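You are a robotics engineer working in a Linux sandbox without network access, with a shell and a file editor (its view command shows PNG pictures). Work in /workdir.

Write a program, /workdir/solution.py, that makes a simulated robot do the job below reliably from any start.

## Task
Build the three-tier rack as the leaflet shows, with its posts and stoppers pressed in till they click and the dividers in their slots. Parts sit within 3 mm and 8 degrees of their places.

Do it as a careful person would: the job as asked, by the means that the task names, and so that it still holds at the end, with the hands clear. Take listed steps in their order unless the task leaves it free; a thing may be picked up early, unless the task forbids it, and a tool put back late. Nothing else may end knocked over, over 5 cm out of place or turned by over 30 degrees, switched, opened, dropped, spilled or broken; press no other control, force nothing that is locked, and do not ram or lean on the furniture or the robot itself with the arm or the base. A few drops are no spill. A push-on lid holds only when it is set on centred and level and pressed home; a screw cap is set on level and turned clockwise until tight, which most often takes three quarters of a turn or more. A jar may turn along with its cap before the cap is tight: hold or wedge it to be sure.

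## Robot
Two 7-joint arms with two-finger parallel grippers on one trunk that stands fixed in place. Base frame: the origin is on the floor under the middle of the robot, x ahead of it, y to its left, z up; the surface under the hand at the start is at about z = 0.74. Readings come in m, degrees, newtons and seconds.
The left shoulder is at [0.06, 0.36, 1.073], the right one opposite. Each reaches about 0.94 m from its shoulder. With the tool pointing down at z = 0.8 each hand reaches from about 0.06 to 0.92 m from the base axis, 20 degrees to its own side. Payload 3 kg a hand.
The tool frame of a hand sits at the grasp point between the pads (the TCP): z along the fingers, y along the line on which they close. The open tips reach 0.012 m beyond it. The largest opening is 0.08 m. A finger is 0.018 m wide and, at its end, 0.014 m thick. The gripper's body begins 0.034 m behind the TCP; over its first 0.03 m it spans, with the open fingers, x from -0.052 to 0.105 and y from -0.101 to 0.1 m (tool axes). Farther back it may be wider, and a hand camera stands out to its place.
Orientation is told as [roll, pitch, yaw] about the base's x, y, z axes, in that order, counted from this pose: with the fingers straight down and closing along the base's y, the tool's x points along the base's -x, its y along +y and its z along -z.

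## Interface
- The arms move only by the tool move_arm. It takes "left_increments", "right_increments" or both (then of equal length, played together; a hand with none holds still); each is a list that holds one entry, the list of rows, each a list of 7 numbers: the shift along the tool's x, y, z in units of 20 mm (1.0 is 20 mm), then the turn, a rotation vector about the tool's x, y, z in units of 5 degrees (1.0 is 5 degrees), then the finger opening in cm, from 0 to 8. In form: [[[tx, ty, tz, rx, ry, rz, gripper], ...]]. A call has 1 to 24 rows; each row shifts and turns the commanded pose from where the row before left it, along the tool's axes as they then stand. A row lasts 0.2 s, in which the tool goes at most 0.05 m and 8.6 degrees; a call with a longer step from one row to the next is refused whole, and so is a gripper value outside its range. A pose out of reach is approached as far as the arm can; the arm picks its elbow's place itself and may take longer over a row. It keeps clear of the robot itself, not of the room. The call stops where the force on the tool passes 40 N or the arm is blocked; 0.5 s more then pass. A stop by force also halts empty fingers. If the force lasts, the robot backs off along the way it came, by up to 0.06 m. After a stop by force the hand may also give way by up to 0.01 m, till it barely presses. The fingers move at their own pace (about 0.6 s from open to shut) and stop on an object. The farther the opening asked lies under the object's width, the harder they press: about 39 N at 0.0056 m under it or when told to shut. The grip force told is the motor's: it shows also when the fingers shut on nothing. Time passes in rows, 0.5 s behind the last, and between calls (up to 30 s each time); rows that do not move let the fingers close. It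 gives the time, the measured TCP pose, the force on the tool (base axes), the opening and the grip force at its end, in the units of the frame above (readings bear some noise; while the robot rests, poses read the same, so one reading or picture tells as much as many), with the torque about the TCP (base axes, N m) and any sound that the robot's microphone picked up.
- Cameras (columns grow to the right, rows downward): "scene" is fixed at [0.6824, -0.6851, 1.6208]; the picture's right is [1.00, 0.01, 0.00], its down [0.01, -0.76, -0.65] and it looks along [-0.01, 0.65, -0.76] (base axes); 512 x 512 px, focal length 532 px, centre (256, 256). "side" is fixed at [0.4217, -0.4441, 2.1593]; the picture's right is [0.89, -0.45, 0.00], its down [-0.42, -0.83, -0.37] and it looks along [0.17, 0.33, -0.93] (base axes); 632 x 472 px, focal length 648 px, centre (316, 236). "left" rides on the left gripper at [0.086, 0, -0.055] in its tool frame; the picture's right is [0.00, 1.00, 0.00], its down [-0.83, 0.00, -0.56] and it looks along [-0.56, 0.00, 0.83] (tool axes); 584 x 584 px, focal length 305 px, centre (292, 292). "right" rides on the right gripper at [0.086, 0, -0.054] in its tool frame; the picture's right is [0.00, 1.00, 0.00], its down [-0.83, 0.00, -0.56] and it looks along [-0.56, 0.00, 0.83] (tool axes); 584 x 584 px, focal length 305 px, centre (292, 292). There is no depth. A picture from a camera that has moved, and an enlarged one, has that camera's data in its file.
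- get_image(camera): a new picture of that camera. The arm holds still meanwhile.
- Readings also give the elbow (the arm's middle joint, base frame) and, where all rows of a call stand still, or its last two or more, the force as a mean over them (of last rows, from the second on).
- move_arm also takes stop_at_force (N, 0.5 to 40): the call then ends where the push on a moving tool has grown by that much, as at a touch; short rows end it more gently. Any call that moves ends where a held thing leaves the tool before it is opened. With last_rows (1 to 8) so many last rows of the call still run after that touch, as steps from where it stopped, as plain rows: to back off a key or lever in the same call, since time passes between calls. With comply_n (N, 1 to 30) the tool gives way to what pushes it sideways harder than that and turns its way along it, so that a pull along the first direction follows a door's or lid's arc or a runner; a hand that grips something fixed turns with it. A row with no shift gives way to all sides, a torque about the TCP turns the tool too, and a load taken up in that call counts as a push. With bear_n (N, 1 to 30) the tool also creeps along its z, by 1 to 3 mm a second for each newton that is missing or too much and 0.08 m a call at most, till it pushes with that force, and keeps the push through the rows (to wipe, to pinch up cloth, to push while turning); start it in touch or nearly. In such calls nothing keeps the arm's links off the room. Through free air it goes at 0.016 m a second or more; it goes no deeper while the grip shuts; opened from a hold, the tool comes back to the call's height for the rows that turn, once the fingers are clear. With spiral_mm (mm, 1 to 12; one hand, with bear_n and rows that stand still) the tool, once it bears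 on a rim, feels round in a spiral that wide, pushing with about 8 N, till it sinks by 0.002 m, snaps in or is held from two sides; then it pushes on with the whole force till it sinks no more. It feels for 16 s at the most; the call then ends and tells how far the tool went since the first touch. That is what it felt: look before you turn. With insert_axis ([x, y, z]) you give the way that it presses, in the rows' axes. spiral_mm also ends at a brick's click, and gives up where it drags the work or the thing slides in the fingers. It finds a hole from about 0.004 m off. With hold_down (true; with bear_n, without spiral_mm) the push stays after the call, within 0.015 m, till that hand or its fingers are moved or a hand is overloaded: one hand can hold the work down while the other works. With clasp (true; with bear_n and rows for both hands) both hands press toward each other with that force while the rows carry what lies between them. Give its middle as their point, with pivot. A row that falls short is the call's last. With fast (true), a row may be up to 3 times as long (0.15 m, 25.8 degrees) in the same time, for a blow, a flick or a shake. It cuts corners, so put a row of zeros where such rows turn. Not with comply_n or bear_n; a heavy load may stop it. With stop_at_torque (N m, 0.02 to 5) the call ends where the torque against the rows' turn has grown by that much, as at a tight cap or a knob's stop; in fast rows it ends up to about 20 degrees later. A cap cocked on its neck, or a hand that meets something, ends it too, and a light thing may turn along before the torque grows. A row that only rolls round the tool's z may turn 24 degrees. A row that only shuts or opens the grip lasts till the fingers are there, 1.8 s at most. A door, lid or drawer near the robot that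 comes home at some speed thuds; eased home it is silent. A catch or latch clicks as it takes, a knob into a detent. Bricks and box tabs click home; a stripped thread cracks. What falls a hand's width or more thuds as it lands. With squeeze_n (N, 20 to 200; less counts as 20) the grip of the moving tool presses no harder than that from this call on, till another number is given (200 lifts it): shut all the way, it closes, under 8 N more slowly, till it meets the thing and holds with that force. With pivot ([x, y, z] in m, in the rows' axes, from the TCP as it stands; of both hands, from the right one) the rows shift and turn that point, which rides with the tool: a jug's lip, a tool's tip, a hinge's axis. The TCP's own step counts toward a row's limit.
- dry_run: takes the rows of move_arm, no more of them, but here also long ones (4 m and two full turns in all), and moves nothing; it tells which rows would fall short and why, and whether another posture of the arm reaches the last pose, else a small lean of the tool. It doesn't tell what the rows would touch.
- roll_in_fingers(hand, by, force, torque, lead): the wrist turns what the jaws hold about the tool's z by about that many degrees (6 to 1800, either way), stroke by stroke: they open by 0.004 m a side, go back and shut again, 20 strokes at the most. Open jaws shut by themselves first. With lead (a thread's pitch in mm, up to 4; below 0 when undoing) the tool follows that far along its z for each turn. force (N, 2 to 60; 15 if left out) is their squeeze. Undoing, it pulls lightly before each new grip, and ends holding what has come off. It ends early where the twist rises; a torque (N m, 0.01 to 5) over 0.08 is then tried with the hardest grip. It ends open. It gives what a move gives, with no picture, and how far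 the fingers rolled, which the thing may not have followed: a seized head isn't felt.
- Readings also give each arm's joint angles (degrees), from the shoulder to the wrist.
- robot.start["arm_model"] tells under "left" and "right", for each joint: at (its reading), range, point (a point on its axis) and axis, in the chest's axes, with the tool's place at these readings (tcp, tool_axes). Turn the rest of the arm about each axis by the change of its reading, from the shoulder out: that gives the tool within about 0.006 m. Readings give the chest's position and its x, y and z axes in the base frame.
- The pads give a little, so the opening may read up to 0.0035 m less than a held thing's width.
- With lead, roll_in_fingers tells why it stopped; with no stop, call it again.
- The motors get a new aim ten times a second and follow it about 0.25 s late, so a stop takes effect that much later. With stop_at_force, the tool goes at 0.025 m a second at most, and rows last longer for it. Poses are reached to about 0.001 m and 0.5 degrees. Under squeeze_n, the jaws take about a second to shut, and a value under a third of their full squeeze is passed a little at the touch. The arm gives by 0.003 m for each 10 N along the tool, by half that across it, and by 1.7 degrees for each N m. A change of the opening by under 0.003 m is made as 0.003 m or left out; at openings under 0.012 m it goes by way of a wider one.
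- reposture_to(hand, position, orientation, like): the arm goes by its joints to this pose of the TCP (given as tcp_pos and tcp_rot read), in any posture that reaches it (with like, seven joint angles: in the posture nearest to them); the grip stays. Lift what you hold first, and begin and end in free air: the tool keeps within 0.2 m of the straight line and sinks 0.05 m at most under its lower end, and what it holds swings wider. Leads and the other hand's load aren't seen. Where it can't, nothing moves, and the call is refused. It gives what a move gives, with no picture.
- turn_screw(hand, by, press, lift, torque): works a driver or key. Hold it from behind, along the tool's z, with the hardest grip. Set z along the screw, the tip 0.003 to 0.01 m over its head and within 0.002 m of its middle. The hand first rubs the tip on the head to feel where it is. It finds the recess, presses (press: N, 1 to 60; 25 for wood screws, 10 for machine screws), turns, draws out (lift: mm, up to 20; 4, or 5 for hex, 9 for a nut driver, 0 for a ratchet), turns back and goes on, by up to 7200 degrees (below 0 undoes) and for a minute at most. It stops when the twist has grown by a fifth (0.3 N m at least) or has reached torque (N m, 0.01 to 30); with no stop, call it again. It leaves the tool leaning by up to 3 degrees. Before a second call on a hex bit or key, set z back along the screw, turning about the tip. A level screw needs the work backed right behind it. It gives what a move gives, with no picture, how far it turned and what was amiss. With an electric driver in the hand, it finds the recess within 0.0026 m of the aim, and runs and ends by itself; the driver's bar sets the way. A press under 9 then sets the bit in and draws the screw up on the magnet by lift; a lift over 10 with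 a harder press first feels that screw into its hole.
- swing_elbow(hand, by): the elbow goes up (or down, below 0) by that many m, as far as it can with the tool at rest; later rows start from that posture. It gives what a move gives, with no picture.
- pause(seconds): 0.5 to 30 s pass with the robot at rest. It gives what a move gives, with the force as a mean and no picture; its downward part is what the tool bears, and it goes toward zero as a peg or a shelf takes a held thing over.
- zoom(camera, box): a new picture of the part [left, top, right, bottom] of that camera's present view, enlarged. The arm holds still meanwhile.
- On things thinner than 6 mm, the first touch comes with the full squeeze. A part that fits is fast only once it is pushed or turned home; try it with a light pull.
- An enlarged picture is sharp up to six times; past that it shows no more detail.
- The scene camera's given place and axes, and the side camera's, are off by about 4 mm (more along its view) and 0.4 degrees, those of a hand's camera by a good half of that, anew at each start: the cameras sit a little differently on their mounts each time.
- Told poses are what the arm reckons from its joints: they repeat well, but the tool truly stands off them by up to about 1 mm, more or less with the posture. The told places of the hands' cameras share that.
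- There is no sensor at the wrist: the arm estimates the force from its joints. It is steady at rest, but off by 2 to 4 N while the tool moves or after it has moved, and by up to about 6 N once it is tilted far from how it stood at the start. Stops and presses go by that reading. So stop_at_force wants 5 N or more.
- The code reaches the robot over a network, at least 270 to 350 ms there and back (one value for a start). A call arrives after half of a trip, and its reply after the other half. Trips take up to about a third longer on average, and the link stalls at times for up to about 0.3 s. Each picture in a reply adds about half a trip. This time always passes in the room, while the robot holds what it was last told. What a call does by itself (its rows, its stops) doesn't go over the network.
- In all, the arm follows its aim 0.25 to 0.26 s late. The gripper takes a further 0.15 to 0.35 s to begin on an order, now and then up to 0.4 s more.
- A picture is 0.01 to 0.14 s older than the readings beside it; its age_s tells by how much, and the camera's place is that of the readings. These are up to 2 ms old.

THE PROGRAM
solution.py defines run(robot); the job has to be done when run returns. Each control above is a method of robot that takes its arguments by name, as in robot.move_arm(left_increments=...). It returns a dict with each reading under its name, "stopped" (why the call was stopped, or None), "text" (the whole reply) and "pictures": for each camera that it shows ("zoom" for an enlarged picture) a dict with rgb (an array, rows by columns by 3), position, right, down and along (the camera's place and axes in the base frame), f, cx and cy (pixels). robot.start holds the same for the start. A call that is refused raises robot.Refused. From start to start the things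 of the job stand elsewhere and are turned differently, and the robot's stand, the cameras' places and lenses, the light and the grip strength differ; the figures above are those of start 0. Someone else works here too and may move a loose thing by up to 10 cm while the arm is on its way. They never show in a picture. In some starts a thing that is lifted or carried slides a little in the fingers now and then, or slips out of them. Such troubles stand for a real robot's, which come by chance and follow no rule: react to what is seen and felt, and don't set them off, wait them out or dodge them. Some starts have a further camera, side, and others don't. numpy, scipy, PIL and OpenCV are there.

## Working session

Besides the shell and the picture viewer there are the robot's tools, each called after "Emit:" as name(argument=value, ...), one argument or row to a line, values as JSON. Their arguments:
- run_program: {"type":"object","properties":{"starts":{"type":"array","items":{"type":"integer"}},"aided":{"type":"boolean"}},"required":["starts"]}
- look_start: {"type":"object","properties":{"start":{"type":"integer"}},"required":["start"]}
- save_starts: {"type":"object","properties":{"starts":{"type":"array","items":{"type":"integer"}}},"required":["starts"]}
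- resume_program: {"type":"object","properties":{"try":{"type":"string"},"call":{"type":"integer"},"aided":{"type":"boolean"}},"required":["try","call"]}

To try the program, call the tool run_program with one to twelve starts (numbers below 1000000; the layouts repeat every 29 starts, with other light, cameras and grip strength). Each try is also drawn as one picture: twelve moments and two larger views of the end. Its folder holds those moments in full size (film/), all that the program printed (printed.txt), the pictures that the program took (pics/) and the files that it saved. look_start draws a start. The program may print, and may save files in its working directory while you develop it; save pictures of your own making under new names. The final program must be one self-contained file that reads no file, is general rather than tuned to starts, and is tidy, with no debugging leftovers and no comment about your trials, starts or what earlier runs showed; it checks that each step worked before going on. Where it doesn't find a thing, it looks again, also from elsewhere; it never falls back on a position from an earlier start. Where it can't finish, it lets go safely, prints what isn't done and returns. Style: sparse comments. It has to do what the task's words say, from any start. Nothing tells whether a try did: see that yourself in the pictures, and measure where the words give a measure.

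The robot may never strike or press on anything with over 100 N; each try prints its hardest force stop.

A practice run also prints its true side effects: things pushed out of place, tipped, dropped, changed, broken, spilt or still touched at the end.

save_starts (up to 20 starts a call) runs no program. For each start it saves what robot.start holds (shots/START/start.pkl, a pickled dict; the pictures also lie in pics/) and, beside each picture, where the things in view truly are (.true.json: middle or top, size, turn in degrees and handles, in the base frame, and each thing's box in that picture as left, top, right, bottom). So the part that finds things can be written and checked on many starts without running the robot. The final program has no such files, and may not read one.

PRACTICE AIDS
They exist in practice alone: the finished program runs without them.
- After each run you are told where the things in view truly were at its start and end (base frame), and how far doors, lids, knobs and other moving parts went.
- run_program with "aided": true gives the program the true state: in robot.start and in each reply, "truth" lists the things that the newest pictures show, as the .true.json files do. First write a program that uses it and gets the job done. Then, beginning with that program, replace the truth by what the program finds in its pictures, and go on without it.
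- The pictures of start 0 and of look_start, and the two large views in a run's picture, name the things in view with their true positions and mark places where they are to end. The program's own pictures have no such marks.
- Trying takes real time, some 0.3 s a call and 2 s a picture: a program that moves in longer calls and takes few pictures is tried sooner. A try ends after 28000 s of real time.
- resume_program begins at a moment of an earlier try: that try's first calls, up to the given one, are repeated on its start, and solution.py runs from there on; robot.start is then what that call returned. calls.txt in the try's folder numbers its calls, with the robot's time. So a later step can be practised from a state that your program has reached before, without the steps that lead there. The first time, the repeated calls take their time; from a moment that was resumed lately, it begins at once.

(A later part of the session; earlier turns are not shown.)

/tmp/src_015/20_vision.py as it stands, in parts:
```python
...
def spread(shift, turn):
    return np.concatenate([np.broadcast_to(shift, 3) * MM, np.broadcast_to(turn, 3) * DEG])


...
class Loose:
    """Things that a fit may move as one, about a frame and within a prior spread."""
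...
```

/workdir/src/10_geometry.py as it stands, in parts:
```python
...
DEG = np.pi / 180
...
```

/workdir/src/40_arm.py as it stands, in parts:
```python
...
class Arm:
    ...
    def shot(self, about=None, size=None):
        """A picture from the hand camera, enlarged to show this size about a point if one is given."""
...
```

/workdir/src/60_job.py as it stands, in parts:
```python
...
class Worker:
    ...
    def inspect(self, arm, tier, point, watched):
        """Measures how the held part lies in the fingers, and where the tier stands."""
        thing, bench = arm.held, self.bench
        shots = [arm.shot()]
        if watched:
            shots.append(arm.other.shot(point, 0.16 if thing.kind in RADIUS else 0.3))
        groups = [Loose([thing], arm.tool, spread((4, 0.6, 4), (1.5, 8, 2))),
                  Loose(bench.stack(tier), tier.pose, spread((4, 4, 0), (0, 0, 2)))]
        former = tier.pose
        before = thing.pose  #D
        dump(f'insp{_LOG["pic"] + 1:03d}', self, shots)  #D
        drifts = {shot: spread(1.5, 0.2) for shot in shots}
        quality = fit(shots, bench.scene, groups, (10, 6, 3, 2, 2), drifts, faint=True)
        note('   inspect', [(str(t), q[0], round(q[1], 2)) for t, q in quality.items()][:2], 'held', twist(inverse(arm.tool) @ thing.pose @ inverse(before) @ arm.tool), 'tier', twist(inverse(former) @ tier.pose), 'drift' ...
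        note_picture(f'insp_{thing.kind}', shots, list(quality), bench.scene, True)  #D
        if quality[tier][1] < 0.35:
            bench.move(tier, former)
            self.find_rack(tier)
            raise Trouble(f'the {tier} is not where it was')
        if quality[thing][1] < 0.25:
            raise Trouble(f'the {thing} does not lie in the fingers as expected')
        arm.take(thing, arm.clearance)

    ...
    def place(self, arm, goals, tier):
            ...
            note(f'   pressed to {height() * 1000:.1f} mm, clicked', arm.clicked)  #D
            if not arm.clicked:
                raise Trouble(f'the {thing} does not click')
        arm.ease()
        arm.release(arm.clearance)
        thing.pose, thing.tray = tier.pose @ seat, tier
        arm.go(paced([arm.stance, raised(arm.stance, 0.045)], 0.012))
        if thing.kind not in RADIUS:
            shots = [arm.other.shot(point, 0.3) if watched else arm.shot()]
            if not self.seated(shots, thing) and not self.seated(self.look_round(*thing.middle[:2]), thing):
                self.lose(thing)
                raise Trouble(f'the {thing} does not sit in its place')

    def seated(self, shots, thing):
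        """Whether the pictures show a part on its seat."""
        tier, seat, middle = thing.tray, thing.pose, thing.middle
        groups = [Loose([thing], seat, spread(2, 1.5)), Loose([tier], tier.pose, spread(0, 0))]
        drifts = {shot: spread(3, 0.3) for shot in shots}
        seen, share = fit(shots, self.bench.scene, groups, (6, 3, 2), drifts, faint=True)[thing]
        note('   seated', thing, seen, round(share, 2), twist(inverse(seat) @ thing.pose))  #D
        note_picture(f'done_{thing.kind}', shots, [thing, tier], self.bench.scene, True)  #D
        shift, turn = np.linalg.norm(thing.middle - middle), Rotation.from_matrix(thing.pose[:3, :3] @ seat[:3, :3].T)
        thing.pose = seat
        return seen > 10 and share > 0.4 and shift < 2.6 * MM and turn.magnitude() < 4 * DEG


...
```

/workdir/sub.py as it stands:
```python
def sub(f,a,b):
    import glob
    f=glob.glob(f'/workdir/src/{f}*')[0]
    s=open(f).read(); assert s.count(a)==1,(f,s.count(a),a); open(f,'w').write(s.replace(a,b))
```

```bash
cd /workdir && python3 - <<'E'
from sub import sub
sub('60','''        groups = [Loose([thing], arm.tool, spread((4, 0.6, 4), (1.5, 8, 2))),
''','''        play = spread((4, 0.2, 4), (0.1, 8, 0.1)) if thing.kind == 'divider' else spread((4, 0.6, 4), (1.5, 8, 1.5))
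        groups = [Loose([thing], arm.tool, play),
''')
sub('60','''            shots = [arm.other.shot(point, 0.3) if watched else arm.shot()]
''','''            shots = [arm.shot()] + ([arm.other.shot(point, 0.3)] if watched else [])
''')
sub('60',"groups = [Loose([thing], seat, spread(2, 1.5))","groups = [Loose([thing], seat, spread(3, 3))")
sub('60',"(6, 3, 2), drifts, faint=True)[thing]","(9, 5, 3, 2), drifts, faint=True)[thing]")
sub('60',"turn.magnitude() < 4 * DEG","turn.magnitude() < 2.7 * DEG")
E
grep -v "^      t\|picture\|inspect\|watch\|   aim\|   grip\|pressed" runs/016_start75/log.txt | cut -c1-170 | awk '/STEP post lav/{s=1} /STEP divider teal/{s=0} !s' | head -90
```

```text
bench {'tray': 3, 'post': 8, 'divider': 4, 'stopper': 3} kit [ 0.5967 -0.0531] leaflet [ 0.9294 -0.0417] doubts 3
    lavender tray [ 0.7024 -0.0241  0.7692] lean 0 head 87.7
    pink tray [0.8506 0.2755 0.769 ] lean 0 head 5.5
    teal tray [ 0.8429 -0.3837  0.7689] lean 0 head 14.9
    white stopper [ 0.7533 -0.2257  0.7601] lean 90 head -83.0
    white stopper [0.5838 0.0958 0.7602] lean 91 head 14.8
    white stopper [ 0.8584 -0.0146  0.7602] lean 90 head -2.6
search [0.86  0.038] {'tray': 0, 'post': 0, 'divider': 0, 'stopper': 1}
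   stray stopper 310 [0.8574 0.0308 0.7635] [24.0, 32.0, 40.0] 0.91 [0.8573 0.0268 0.7601] lean 91
   stray stopper 121 [ 0.768  -0.0268  0.7664] [0.0, 80.0, 36.0] 0.15 [ 0.76   -0.0258  0.7734] lean 63
   stray stopper 33 [0.7864 0.0674 0.7693] [12.0, 16.0, 40.0] 0.81 [0.7757 0.0718 0.7567] lean 1
   stray stopper 24 [0.6298 0.073  0.7895] [40.0, 12.0, 48.0] 0.34 [0.6381 0.0773 0.783 ] lean 114
   stray stopper 19 [0.724  0.072  0.7639] [48.0, 0.0, 8.0] 0.21 [0.7256 0.0617 0.7654] lean 62
   found white stopper [0.8573 0.0268 0.7601] lean 91
site 0.02 [] 0.1 [ 0.7024 -0.0241]
relay stopper 336 [1.1, 1.1, 1.2, 1.4, 1.4, 1.5, 1.5, 1.7] 8.9
pick white stopper at [ 0.8584 -0.0146  0.7602] right cost 8.95 (0.8584 -0.0146 0.7704 192.4 0.0 30.0)
   confirm white stopper 0.90 moved [-0.1, 0.3, -0.0] lean 90 turn 0.4
   confirm white stopper 0.82 moved [-1.0, 0.1, -0.9] lean 90 turn -13.6
relay stopper 336 [1.1, 1.1, 1.2, 1.4, 1.5, 1.5, 1.7, 1.7] 9.2
pick white stopper at [0.8573 0.0268 0.7601] left cost 9.19 (0.8608 0.0327 0.7657 -164.0 0.0 38.0)
   confirm white stopper 0.88 moved [-1.5, 0.4, 0.5] lean 90 turn 2.5
   confirm white stopper 0.88 moved [-0.0, 0.1, -0.0] lean 89 turn 0.1
   confirm white stopper 0.89 moved [-0.0, -0.0, 0.1] lean 89 turn 0.0
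TROUBLE the white stopper slipped out
search [ 0.7221 -0.0643] {'tray': 0, 'post': 0, 'divider': 0, 'stopper': 1}
   stray stopper 231 [0.8797 0.2342 0.836 ] [48.0, 72.0, 48.0] 0.27 [0.8694 0.2292 0.8342] lean 62
   stray stopper 151 [ 0.6586 -0.0095  0.7689] [20.0, 32.0, 36.0] 0.87 [ 0.6568 -0.0075  0.7636] lean 90
   stray stopper 94 [ 0.7669 -0.0589  0.7815] [8.0, 132.0, 24.0] 0.12 [ 0.7537 -0.0537  0.7838] lean 97
   stray stopper 53 [0.6903 0.071  0.7909] [124.0, 28.0, 12.0] 0.16 [0.6964 0.0638 0.7751] lean 123
   stray stopper 31 [ 0.6862 -0.12    0.7795] [72.0, 0.0, 16.0] 0.09 [ 0.6771 -0.1096  0.7762] lean 72
   found white stopper [ 0.6568 -0.0075  0.7636] lean 90
site 0.02 [] 0.1 [ 0.7024 -0.0241]
relay stopper 336 [1.1, 1.1, 1.2, 1.4, 1.5, 1.5, 1.7, 1.7] 5.9
pick white stopper at [ 0.6568 -0.0075  0.7636] right cost 5.91 (0.6622 -0.0116 0.7683 5.5 0.0 0.0)
   confirm white stopper 0.68 moved [0.3, -0.1, 0.2] lean 90 turn -0.5
   confirm white stopper 0.44 moved [3.6, -5.3, -0.6] lean 91 turn 66.2
search [ 0.5848 -0.3732] {'tray': 0, 'post': 0, 'divider': 0, 'stopper': 1}
   stray stopper 961 [ 0.744 -0.529  0.792] [96.0, 136.0, 96.0] 0.21 [ 0.7367 -0.5161  0.8204] lean 45
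   stray stopper 594 [ 0.4813 -0.3487  0.7802] [40.0, 108.0, 96.0] 0.10 [ 0.4885 -0.3458  0.7868] lean 8
   stray stopper 215 [ 0.5888 -0.3789  0.7764] [24.0, 32.0, 32.0] 0.91 [ 0.5885 -0.3761  0.7719] lean 91
   stray stopper 178 [ 0.6319 -0.5472  0.7628] [44.0, 104.0, 48.0] 0.28 [ 0.6341 -0.5438  0.7784] lean 90
   stray stopper 153 [ 0.6755 -0.5344  0.768 ] [44.0, 64.0, 52.0] 0.21 [ 0.6739 -0.5466  0.7546] lean 118
   found white stopper [ 0.5885 -0.3761  0.7719] lean 91
TROUBLE the white stopper is not where it was
site 0.02 [] 0.1 [ 0.7024 -0.0241]
STEP divider lavender [ 0.7012 -0.0551  0.7532]
pick yellow divider at [ 0.6354 -0.2427  0.7693] right cost 0.11 (0.6354 -0.2427 0.7813 0.5 0.0 0.0)
   confirm yellow divider 0.95 moved [-0.6, -0.1, 0.1] lean 0 turn 0.0
   rack moved [11.8, 16.5, -0.0, -0.0, -0.0, 8.6]
TROUBLE the lavender tray is not where it was
   confirm yellow divider 0.95 moved [0.5, 0.5, 0.0] lean 0 turn 0.1
   confirm lavender tray 0.93 moved [-0.3, 0.0, -0.1] lean 0 turn -0.0
   confirm pink tray 0.83 moved [-0.1, -0.1, -0.0] lean 0 turn 0.0
   confirm teal tray 0.88 moved [0.1, -0.2, -0.5] lean 0 turn 0.1
   confirm white post 0.91 moved [-0.1, -0.1, -0.1] lean 0 turn -0.0
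   confirm white post 0.87 moved [-0.0, 0.1, -0.1] lean 0 turn 0.0
   confirm white post 0.90 moved [0.1, 0.1, 0.0] lean 0 turn 0.0
   confirm white post 0.88 moved [-0.0, -0.1, -0.2] lean 0 turn -0.0
   confirm white post 0.90 moved [-0.1, 0.1, 0.0] lean 0 turn 0.0
   confirm white post 0.91 moved [-0.2, 0.2, -0.2] lean 0 turn 0.0
   confirm white post 0.86 moved [0.1, 0.1, -0.1] lean 0 turn -0.0
   confirm white post 0.85 moved [0.1, 0.1, 0.0] lean 0 turn 0.0
   confirm yellow divider 0.82 moved [0.5, -3.8, 0.3] lean 0 turn 0.1
   confirm yellow divider 0.92 moved [0.1, -0.1, -0.4] lean 0 turn 0.1
   confirm yellow divider 0.93 moved [-0.1, -0.2, 0.0] lean 0 turn 0.0
   confirm yellow divider 0.91 moved [0.2, -0.2, -0.3] lean 0 turn -0.2
   confirm white stopper 0.85 moved [4.2, 0.2, -0.1] lean 90 turn -1.0
   confirm white stopper 0.81 moved [0.8, -3.5, 0.2] lean 91 turn 0.5
   confirm white stopper 0.85 moved [-0.0, 0.1, -0.0] lean 90 turn 0.1
   confirm white stopper 0.87 moved [-0.1, 0.1, -0.4] lean 90 turn 0.1
site 0.0 [] 0.12 [ 0.686  -0.0116]
relay stopper 336 [1.1, 1.3, 1.4, 1.4, 1.4, 1.5, 1.6, 1.6] 7.5
pick white stopper at [0.5846 0.0923 0.7604] right cost 7.55 (0.5890 0.0987 0.7670 -74.7 0.0 12.0)
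   confirm white stopper 0.87 moved [0.0, -0.0, -0.0] lean 90 turn 0.6
   confirm white stopper 0.75 moved [2.1, -7.8, -2.6] lean 89 turn -1.6
STEP divider lavender [ 0.6894 -0.0424  0.7531]
pick yellow divider at [ 0.6355 -0.2424  0.7692] right cost 0.10 (0.6355 -0.2424 0.7812 0.5 0.0 0.0)
   confirm yellow divider 0.95 moved [0.0, 0.2, 0.1] lean 0 turn 0.0
   down to 0.5 mm, aside [-0.1, 0.6]
   seated yellow divider 82 1.0 [-0.2, -0.4, -0.2, 0.2, -0.1, 0.1]
STEP divider lavender [0.6827 0.0189 0.7531]
pick yellow divider at [ 0.6358 -0.2948  0.7692] right cost 0.11 (0.6358 -0.2948 0.7812 0.6 -0.0 0.0)
   confirm yellow divider 0.95 moved [-0.7, 0.3, 0.1] lean 0 turn 0.1
   down to 0.1 mm, aside [0.3, 0.1]
   seated yellow divider 18 1.0 [0.1, -0.7, -0.5, 0.4, -0.0, 0.3]
STEP divider teal [ 0.6885 -0.0424  0.9631]
pick yellow divider at [ 0.6366 -0.3467  0.7686] right cost 0.09 (0.6366 -0.3467 0.7806 0.7 0.0 -0.0)
   confirm yellow divider 0.94 moved [0.4, 0.1, 0.2] lean 0 turn -0.1
   down to 0.5 mm, aside [0.2, 0.3]
```

```bash
cd /workdir && awk '/pick white stopper at \[ 0.6568/{f=1} /search \[ 0.5848/{exit} f' runs/016_start75/log.txt | cut -c1-200 | sed 's/ q \[[^]]*\]//' | grep -v picture; echo; awk '/STEP divider teal/{c++} c>=2' runs/016_start75/log.txt | grep -v "picture\|confirm" | cut -c1-190 | sed 's/ q \[[^]]*\]//' | head -40
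```

```text
pick white stopper at [ 0.6568 -0.0075  0.7636] right cost 5.91 (0.6622 -0.0116 0.7683 5.5 0.0 0.0)
      t242 r (0.6612 -0.0146 0.8241 18.6 0.1 1.7) err [-0.4, 0.4, 0.4] [-0.4, 0.1, 0.3] F [-0.2, -0.8, 0.3] w 0.0801   
      t243 r (0.6626 -0.0121 0.8134 5.4 0.0 -0.2) err [0.4, -0.5, 0.1] [-0.1, 0.0, -0.2] F [-1.6, -0.2, 0.5] w 0.0801   
   confirm white stopper 0.68 moved [0.3, -0.1, 0.2] lean 90 turn -0.5
   grip (0.6625 -0.0118 0.7664 5.1 0.0 0.0) 0.040 cost 5.39
      t245 r (0.6626 -0.0124 0.8103 5.5 0.0 -0.2) err [0.2, -0.6, -0.0] [0.0, 0.0, -0.1] F [-1.4, 1.0, 0.3] w 0.04   
      t246 r (0.6624 -0.0123 0.8084 5.0 0.3 0.2) err [-0.1, -0.5, -0.0] [-0.1, 0.3, 0.2] F [-1.2, -0.1, 0.3] w 0.04   
      t247 r (0.6627 -0.0117 0.7997 5.0 -0.4 0.1) err [0.2, 0.1, 0.3] [-0.1, -0.4, 0.1] F [-0.4, 0.7, 0.9] w 0.04   
      t250 r (0.6620 -0.0113 0.7669 5.0 0.0 -0.2) err [-0.5, 0.5, 0.5] [-0.1, 0.0, -0.2] F [-2.2, 0.6, 1.8] w 0.04 {'stop_at_force': 10}  
      t251 r (0.6619 -0.0113 0.7669 5.0 0.0 -0.2) err [-0.4, 0.3, 0.3] [-0.0, 0.0, -0.1] F [-1.4, 0.7, 1.8] w 0.0231   
      t252 r (0.6624 -0.0112 0.7967 5.0 0.0 -0.2) err [0.2, 0.3, -0.0] [-0.0, 0.0, -0.1] F [-1.4, 0.0, -0.6] w 0.0231   
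   aim (0.5907 -0.3707 0.7796 70.0 0.0 -0.0) 3.5
      t257 r (0.5908 -0.3713 0.8039 69.8 0.2 0.0) err [0.1, -0.6, -0.7] [-0.2, 0.2, 0.0] F [-0.4, -0.7, -0.1] w 0.0229   
      t258 r (0.5910 -0.3713 0.7978 70.3 0.2 0.0) err [0.3, -0.6, 0.2] [0.3, 0.2, 0.0] F [-2.0, -1.8, -0.5] w 0.0229   
      t260 r (0.5911 -0.3701 0.7765 70.3 0.2 0.0) err [0.4, 0.6, -0.1] [0.3, 0.2, 0.0] F [-0.3, -0.1, 0.6] w 0.0229 {'stop_at_force': 7}  
      t261 r (0.5911 -0.3702 0.7765 70.3 0.2 0.0) err [0.3, 0.3, -0.0] [0.2, 0.1, 0.0] F [-0.4, -1.0, 0.8] w 0.0398   
      t263 r (0.5904 -0.3706 0.8109 70.3 0.2 0.0) err [-0.5, -0.2, -0.6] [0.1, 0.1, 0.0] F [-1.2, -0.5, -0.2] w 0.0398   
      t264 r (0.5914 -0.3711 0.8295 69.8 -0.2 0.2) err [0.7, -0.4, -0.1] [-0.2, -0.2, 0.2] F [-1.6, -0.2, -1.0] w 0.0398   
      t266 r (0.5907 -0.3704 0.8395 69.8 -0.2 0.2) err [0.0, 0.3, -0.1] [-0.2, -0.2, 0.2] F [-0.7, -0.9, 0.2] w 0.0799   
   confirm white stopper 0.44 moved [3.6, -5.3, -0.6] lean 91 turn 66.2

STEP divider teal [0.6819 0.0196 0.9631]
pick yellow divider at [ 0.6373 -0.4024  0.7695] right cost 1.05 (0.6373 -0.4024 0.7815 0.8 -0.0 -0.0)
      t972 r (0.6383 -0.4032 0.8271 0.8 -0.2 -0.1) err [1.0, -0.8, 0.6] [0.0, -0.2, -0.1] F [-1.8, 0.4, 0.1] w 0.0499   
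   grip (0.6358 -0.4028 0.7816 0.5 -0.0 -0.0) 0.020 cost 1.11
      t974 r (0.6383 -0.4030 0.8247 0.8 -0.3 -0.1) err [0.6, -0.3, 1.0] [0.0, -0.2, -0.1] F [-2.2, 0.0, -0.5] w 0.02   
      t975 r (0.6363 -0.4028 0.8234 0.8 -0.3 -0.1) err [0.5, 0.0, -0.2] [0.3, -0.3, -0.1] F [-0.5, 1.1, 0.5] w 0.02   
      t976 r (0.6360 -0.4035 0.8151 0.3 -0.3 -0.2) err [0.2, -0.7, 0.5] [-0.2, -0.3, -0.2] F [-0.9, 0.4, 1.8] w 0.02   
      t978 r (0.6358 -0.4031 0.7824 0.3 -0.3 -0.2) err [-0.0, -0.3, 0.8] [-0.2, -0.3, -0.2] F [-1.3, 0.3, 1.1] w 0.02 {'stop_at_force': 10}  
      t980 r (0.6362 -0.4004 0.7831 0.6 0.2 -0.1) err [0.4, 2.5, 1.2] [0.2, 0.3, -0.0] F [-0.5, 5.5, 2.5] w 0.0035   
      t981 r (0.6362 -0.4033 0.8117 0.5 -0.1 -0.2) err [0.0, -2.9, -1.4] [-0.1, -0.3, -0.1] F [-1.6, -0.5, -1.7] w 0.0033   
   aim (0.6824 0.0197 0.9966 5.9 0.0 0.0) 0.2
      t986 l (0.5993 0.5700 1.1101 -0.2 0.1 0.0) err [-0.7, 0.0, 0.1] [-0.2, 0.1, 0.0] F [-0.9, -0.4, 0.7] w 0.0801   
      t988 l (0.5996 0.5704 1.1097 -0.3 0.2 -0.0) err [-0.2, 0.4, -0.3] [-0.2, 0.2, -0.0] F [-1.2, 0.4, -0.3] w 0.0801 elbow  
      t991 r (0.6616 -0.1740 1.0302 3.3 -0.1 0.1) err [-20.8, -193.7, -22.4] [-2.6, -0.1, 0.1] F [-0.3, -0.9, -0.3] w 0.0  stopped in row 13 (right hand): the 
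TROUBLE the yellow divider slipped out
      t992 r (0.6616 -0.1740 1.0302 3.4 0.0 0.1) err [0.0, 0.0, 0.0] [0.1, 0.1, -0.0] F [-0.4, -0.2, 0.4] w 0.02   
      t994 r (0.6613 -0.1742 1.0690 3.4 0.0 0.1) err [-0.3, -0.2, 0.2] [0.1, 0.1, -0.0] F [-1.4, 0.6, 0.1] w 0.02   
search [ 0.6612 -0.174 ] {'tray': 0, 'post': 0, 'divider': 1, 'stopper': 0}
      t996 r (0.5958 -0.1736 1.0398 -0.3 0.0 -15.0) err [0.3, 0.4, -0.2] [-0.3, 0.0, -0.0] F [-1.2, -1.1, 0.0] w 0.0796   
      t1001 r (0.6615 -0.1897 0.9734 90.0 0.0 0.1) err [0.3, 0.1, -0.5] [0.0, 0.0, 0.1] F [-1.6, 0.4, -0.2] w 0.0796   
      t1005 r (0.5938 -0.1623 1.0401 170.1 -0.2 25.0) err [-0.3, -0.1, 0.1] [0.1, -0.2, 0.0] F [-1.5, -0.4, -0.3] w 0.0796   
      t1007 r (0.5938 -0.1621 1.0400 170.1 -0.2 25.0) err [-0.2, 0.1, -0.0] [0.1, -0.1, 0.0] F [-1.5, -0.4, -0.4] w 0.0796 elbow  
   stray divider 2956 [ 0.6444 -0.1795  0.7716] [120.0, 56.0, 76.0] 0.91 [ 0.6479 -0.1757  0.7504] lean 85
   found yellow divider [ 0.6479 -0.1757  0.7504] lean 85
STEP divider teal [0.6819 0.0196 0.9631]
TROUBLE no divider can be brought to its place
STEP divider teal [0.6819 0.0196 0.9631]
TROUBLE no divider can be brought to its place
      t1014 l (0.5925 0.1968 0.9890 -0.2 0.0 -14.9) err [-1.3, 0.5, -1.7] [-0.2, 0.0, 0.1] F [-1.6, 1.0, 0.4] w 0.0801   
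      t1018 l (0.6917 0.2353 0.9981 -90.1 0.0 0.2) err [-1.1, 0.3, -0.7] [-0.1, 0.0, 0.2] F [-1.9, -0.4, 0.9] w 0.0801   
      t1020 l (0.6926 0.2348 0.9985 -90.0 0.0 0.2) err [0.2, -0.3, -0.0] [0.0, 0.0, 0.1] F [-1.0, 0.3, -0.2] w 0.0801 elbow  
      t1026 r (0.5966 -0.2814 0.9905 25.0 0.0 -4.0) err [-0.2, 0.1, 0.7] [-0.0, 0.0, -0.2] F [-0.5, 0.2, 0.7] w 0.0796   
      t1028 r (0.5967 -0.3014 0.9811 0.1 0.0 -15.1) err [-0.6, 0.7, -0.0] [0.1, 0.0, -0.1] F [-2.4, -0.2, 0.0] w 0.0796   
      t1033 r (0.6994 -0.3406 1.0000 90.0 0.2 0.1) err [0.3, -0.2, 0.4] [-0.0, 0.2, 0.1] F [-0.5, -0.4, -0.5] w 0.0796   
      t1038 r (0.5953 -0.0623 1.0316 0.0 0.1 -15.3) err [0.3, -0.1, 0.5] [0.0, 0.1, -0.3] F [-1.5, 0.3, 0.2] w 0.0796   
      t1043 r (0.6970 -0.0999 1.0396 89.8 0.2 -0.2) err [0.2, 0.5, 0.0] [-0.2, 0.2, -0.2] F [-0.8, -0.1, -0.4] w 0.0796   
      t1045 r (0.6970 -0.1004 1.0397 90.0 0.4 0.0) err [0.1, -0.2, 0.1] [0.1, 0.3, 0.1] F [-1.2, -1.9, -1.2] w 0.0796 elbow  
STEP divider teal [0.6818 0.0192 0.9631]
TROUBLE no divider can be brought to its place
STEP divider teal [0.6818 0.0192 0.9631]
```

```bash
cd /workdir; ls; wc -l src/*; cat build.sh
```

```text
benches.pkl
build.sh
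dev.py
jt.py
lib0.py
mont.py
pics
probe1.py
probe2.py
probe3.py
probe4.py
probe5.py
runs
shots
solution.py
src
start0
sub.py
t1.py
t_col.py
t_dbg.py
t_dbg2.py
t_faint.py
t_find.py
t_fit.py
t_fix.py
t_ik.py
t_leaf.py
t_map.py
t_miss.py
t_move.py
t_plan.py
t_post.py
t_res.py
t_shape.py
t_slot.py
t_stop.py
t_z.py
tab.py
vis.py
   163 src/10_geometry.py
    67 src/15_dev.py
   273 src/20_vision.py
   330 src/30_bench.py
   314 src/40_arm.py
   250 src/50_planning.py
   678 src/60_job.py
  2075 total
#!/bin/sh
# build.sh [final]
cd /workdir
if [ "$1" = final ]; then cat src/*.py | grep -v '  #D$' | sed 's/^\( *\)#F /\1/' > solution.py; else cat src/*.py > solution.py; fi
python3 -c "import ast;ast.parse(open('solution.py').read())" && wc -l solution.py
```

```bash
cd /workdir; cat src/10_geometry* src/15_dev*
```

```text
"""Builds the three-tier rack: finds the parts with the hand cameras, plans each grasp and checks each step."""
import itertools
from collections import namedtuple
from dataclasses import dataclass

import cv2
import numpy as np
from scipy import ndimage
from scipy.spatial import ConvexHull
from scipy.spatial.transform import Rotation

MM = 0.001
DEG = np.pi / 180
UP = np.array([0.0, 0.0, 1.0])
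DOWN = np.diag([-1.0, 1.0, -1.0])

TABLE = 0.740
BOARD = 0.749
HOLDER = 0.7645
TRAY_HEIGHT = 0.040
TIER = 0.105
PEG = 0.014
SOCKETS = [(x, y) for x in (-0.099, 0.099) for y in (-0.069, 0.069)]
SLOTS = (-0.031, 0.031)
TRAYS = ('lavender', 'pink', 'teal')


def pose(place=(0, 0, 0), turn=None):
    result = np.eye(4)
    result[:3, 3] = place
    if turn is not None:
        result[:3, :3] = turn
    return result


def spin(vector):
    return Rotation.from_rotvec(vector).as_matrix()


def flat(x, y, z, yaw=0.0):
    return pose((x, y, z), spin(UP * yaw * DEG))


def inverse(frame):
    return pose(-frame[:3, :3].T @ frame[:3, 3], frame[:3, :3].T)


def apply(frame, points):
    return np.asarray(points, float) @ frame[:3, :3].T + frame[:3, 3]


def unit(vector):
    return vector / np.maximum(np.linalg.norm(vector, axis=-1, keepdims=True), 1e-12)


def square(vectors, to):
    return unit(vectors - (vectors * to).sum(-1, keepdims=True) * to)


def between(first, second):
    return np.arccos(np.clip((first * second).sum(-1), -1, 1)) / DEG


def wrap(angle, period=360):
    return (angle + period / 2) % period - period / 2


def heading(vector):
    return np.arctan2(vector[..., 1], vector[..., 0]) / DEG


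def lean(frame):
    return between(frame[:3, 2], UP)


class Solid:
    """A convex piece."""

    def __init__(self, points):
        self.points = np.array(points, float)
        self.planes = np.unique(ConvexHull(self.points).equations.round(7), axis=0)
        self.middle = self.points.mean(0)
        self.radius = np.linalg.norm(self.points - self.middle, axis=1).max()

    def entry(self, origin, rays):
        """How far each ray goes before it enters the piece, infinite where it misses."""
        result = np.full(len(rays), np.inf)
        offset = self.middle - origin
        near = np.flatnonzero(offset @ offset - (rays @ offset) ** 2 < self.radius ** 2)
        if len(near):
            rate = rays[near] @ self.planes[:, :3].T
            gap = self.planes[:, :3] @ origin + self.planes[:, 3]
            reach = -gap / np.where(np.abs(rate) < 1e-9, 1e-9, rate)
            enter = np.where(rate < 0, reach, -np.inf).max(1)
            leave = np.where(rate >= 0, reach, np.inf).min(1)
            result[near] = np.where((enter < leave) & (enter > 0), enter, np.inf)
        return result

    def cloud(self, spacing):
        low, high = self.points.min(0), self.points.max(0)
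        axes = [np.linspace(a, b, int(np.ceil((b - a) / spacing)) + 1) for a, b in zip(low, high)]
        grid = np.stack(np.meshgrid(*axes), -1).reshape(-1, 3)
        depth = (grid @ self.planes[:, :3].T + self.planes[:, 3]).max(1)
        return np.vstack([self.points[::1 + len(self.points) // 40], grid[(depth < 1e-5) & (depth > -0.6 * spacing)]])


def block(xs, ys, zs):
    return Solid(np.array(list(itertools.product(xs, ys, zs))) * MM)


def turned(profile, x=0.0, y=0.0):
    """A lathed piece from (height, radius) pairs in mm."""
    angles = np.arange(32) * np.pi / 16
    return Solid([(x + r * MM * np.cos(a), y + r * MM * np.sin(a), z * MM) for z, r in profile for a in angles])


def wall(along, across, side):
    corners = [(end * (along - inset), side * (across - inset - thick), z) for end in (-1, 1) for thick in (0, 3)
               for inset, z in ((0.9, 1.5), (0, 40.2))]
    return Solid(np.array(corners)[:, [0, 1, 2] if along > across else [1, 0, 2]] * MM)


SHAPES = {
    'tray': [block((-89, 89), (-59, 59), (1, 4))]
            + [wall(*size, side) for size in ((93, 63), (63, 93)) for side in (-1, 1)]
            + [turned([(0, 10.5), (40, 10.5)], x, y) for x, y in SOCKETS],
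    'divider': [Solid([np.array([a * (59.5 - cut), b * (1.9 - cut), 20 + c * (19 + cut)]) * MM
                       for a, b, c in itertools.product((-1, 1), repeat=3) for cut in (0, 1)])],
    'post': [turned([(0, 5), (1.5, 6), (14, 6)]), turned([(14, 9), (79, 9)]), turned([(79, 5), (88, 5), (91, 3)])],
    'stopper': [turned([(0, 5), (1.5, 6), (14, 6)]), turned([(14, 9), (17, 11), (28, 11), (33, 7)])],
}


class Thing:
    """A part of the kit. Its frame lies at its underside, or at the tip of its lower peg."""

    def __init__(self, kind, colour, frame):
        self.kind, self.colour, self.pose = kind, colour, frame
        self.solids = SHAPES[kind]
        self.tray = None
        self.failed = []

    @property
    def middle(self):
        return apply(self.pose, UP * {'post': 0.0455, 'stopper': 0.0225}.get(self.kind, 0.02))

    @property
    def upright(self):
        return lean(self.pose) < 40

    def __str__(self):
        return f'{self.colour} {self.kind}'


PALM = [block((-20, 20), (-101, 101), (-110, -34)), block((-52, -20), (-17, 17), (-85, -46))]
WRIST = [block((75, 110), (-13, 13), (-84, -50)), block((20, 100), (-13, 13), (-105, -70)),
         turned([(-270, 48), (-110, 48)]), turned([(-160, 30), (-116, 30)], -0.043, 0.043)]


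def fingers(opening):
    return [Solid([(x * MM, side * (opening / 2 + y * MM), z * MM) for x in (-9, 9)
                   for y, z in ((0, 12), (12, 12), (14.5, 9), (14.5, -7), (26, -22), (26, -34), (0, -34))])
            for side in (-1, 1)]
import time as _time  #D
_LOG = {'file': None, 'pic': 0}  #D
np.set_printoptions(precision=4, suppress=True, linewidth=200)  #D
def note(*words):  #D
    if _LOG['file'] is None: _LOG['file'] = open('log.txt', 'w')  #D
    print(*words, file=_LOG['file'], flush=True)  #D
def mm(v): return np.round(np.asarray(v) * 1000, 1).tolist()  #D
def st(s): return '(' + ' '.join(f'{v:.4f}' for v in s[:3]) + ' ' + ' '.join(f'{v:.1f}' for v in s[3:]) + ')'  #D
def note_reply(arm, reply, target, options):  #D
    heard = [l for l in reply['text'].split('\n') if not l.startswith(('left', 'right', 't:', 'chest', 'stopped'))]  #D
    m = stance_of(arm.tool, target[3])  #D
    note(f"      t{reply['t']:.0f} {arm.side[0]}", st(m), 'err', mm(m[:3] - target[:3]), np.round(m[3:] - target[3:], 1).tolist(), 'F', arm.force.tolist(), 'w', arm.width, 'q', np.rint(arm.joints).astype(int).tolist(), options or '', (reply['stopped'] or '')[:110], ' '.join(heard)[:200])  #D
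def note_picture(name, shots, things, scene, faint=False):  #D
    from PIL import Image  #D
    ims = []  #D
    for sh in shots:  #D
        im = np.clip(sh.rgb, 0, 255).astype(np.uint8).copy()  #D
        for t in things:  #D
            px = sh.outline(t, scene, faint and t.colour == 'white')[1]; off = sh.edges(t, scene, 2 * MM, faint)[2]  #D
            for q, o in zip(px, off): cv2.circle(im, tuple(int(round((v - .5) * 8)) for v in q), 7, (0, 255, 0) if np.isfinite(o) else (255, 0, 0), -1, cv2.LINE_AA, 3)  #D
        ims.append(cv2.resize(im, (584, 584)))  #D
    _LOG['pic'] += 1  #D
    Image.fromarray(np.hstack(ims)).save(f"v{_LOG['pic']:03d}_{name}.jpg", quality=88)  #D
    note(f"   picture v{_LOG['pic']:03d}_{name}")  #D
def twist(T): return mm(T[:3, 3]) + np.round(Rotation.from_matrix(T[:3, :3]).as_rotvec(degrees=True), 1).tolist()  #D
def note_bench(b):  #D
    note('bench', {k: len(b.loose(k)) for k in ('tray', 'post', 'divider', 'stopper')}, 'kit', b.kit.pose[:2, 3], 'leaflet', b.leaflet and b.leaflet.pose[:2, 3], 'doubts', len(b.doubts))  #D
    for t in b.loose('tray') + b.loose('stopper'): note('   ', t, t.middle, 'lean', round(lean(t.pose)), 'head', round(heading(t.pose[:3, 0] if t.kind == 'tray' else -t.pose[:3, 2]), 1))  #D
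import pickle as _pk, os as _os, glob as _glob  #D
def dump(name, job, shots=()):  #D
    class P(_pk.Pickler):  #D
        def persistent_id(self, o):  #D
            if o is job.left.robot: return 'robot'  #D
            if isinstance(o, type) or callable(o) and hasattr(o, '__code__'):  #D
                if getattr(o, '__module__', 0) == dump.__module__ and globals().get(o.__name__) is o: return o.__name__  #D
    slim = []  #D
    for s in shots:  #D
        c = Shot.__new__(Shot); c.__dict__.update(s.__dict__); c.maps = {}; c.rgb = np.clip(s.rgb + .5, 0, 255).astype(np.uint8); slim.append(c)  #D
    with open(name + '.pkl', 'wb') as f: P(f).dump((job, slim))  #D
def undump(path, robot=None):  #D
    class U(_pk.Unpickler):  #D
        def persistent_load(self, k): return robot if k == 'robot' else globals()[k]  #D
    job, shots = U(open(path, 'rb')).load()  #D
    for s in shots: s.rgb = s.rgb.astype(np.float32)  #D
    return job, shots  #D
def resumed(robot):  #D
    if robot.start['t'] < 1: return None  #D
    path = min(_glob.glob(RESUME + '/job*.pkl'), key=lambda p: abs(int(p[-8:-4]) - robot.start['t']))  #D
    note('resumed', path, robot.start['t'])  #D
    job = undump(path, robot)[0]  #D
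    for arm in job.arms: arm.read(robot.start)  #D
    return job  #D
_SP = {'rng': None, 'hold': None, 'left': None, 'count': 0}  #D
def spoil(arm, rows, options):  #D
    if not DROPS or not arm.held or options or arm.other.opening == 0: return  #D
    if _SP['rng'] is None: _SP['rng'] = np.random.default_rng(int(abs(arm.robot.start['right_tcp_pos'][0]) * 1e4) + SEED)  #D
    if _SP['hold'] is not arm.origin:  #D
        _SP['hold'] = arm.origin; r = _SP['rng']  #D
        _SP['left'] = int(r.integers(4, 24)) if r.random() < DROPS.get(arm.held.kind, 0) and _SP['count'] < DROPS['most'] else None  #D
    if _SP['left'] is not None:  #D
        k = _SP['left']; _SP['left'] -= len(rows)  #D
        if k < len(rows):  #D
            _SP['left'] = None; _SP['count'] += 1; note('SPOIL', arm.held); tail = len(rows) - k  #D
            rows[k + 1:] = [r for r in rows[k + 1:k + 4]] + [[0.0] * 7 for _ in range(4)]  #D
            for r in rows[k:k + 4]: r[6] = min(arm.width * 100 + 1.2, 8)  #D
            del rows[24 * (k // 24 + 1):]  #D
DROPS, SEED, RESUME = {}, 0, ''  #D
```

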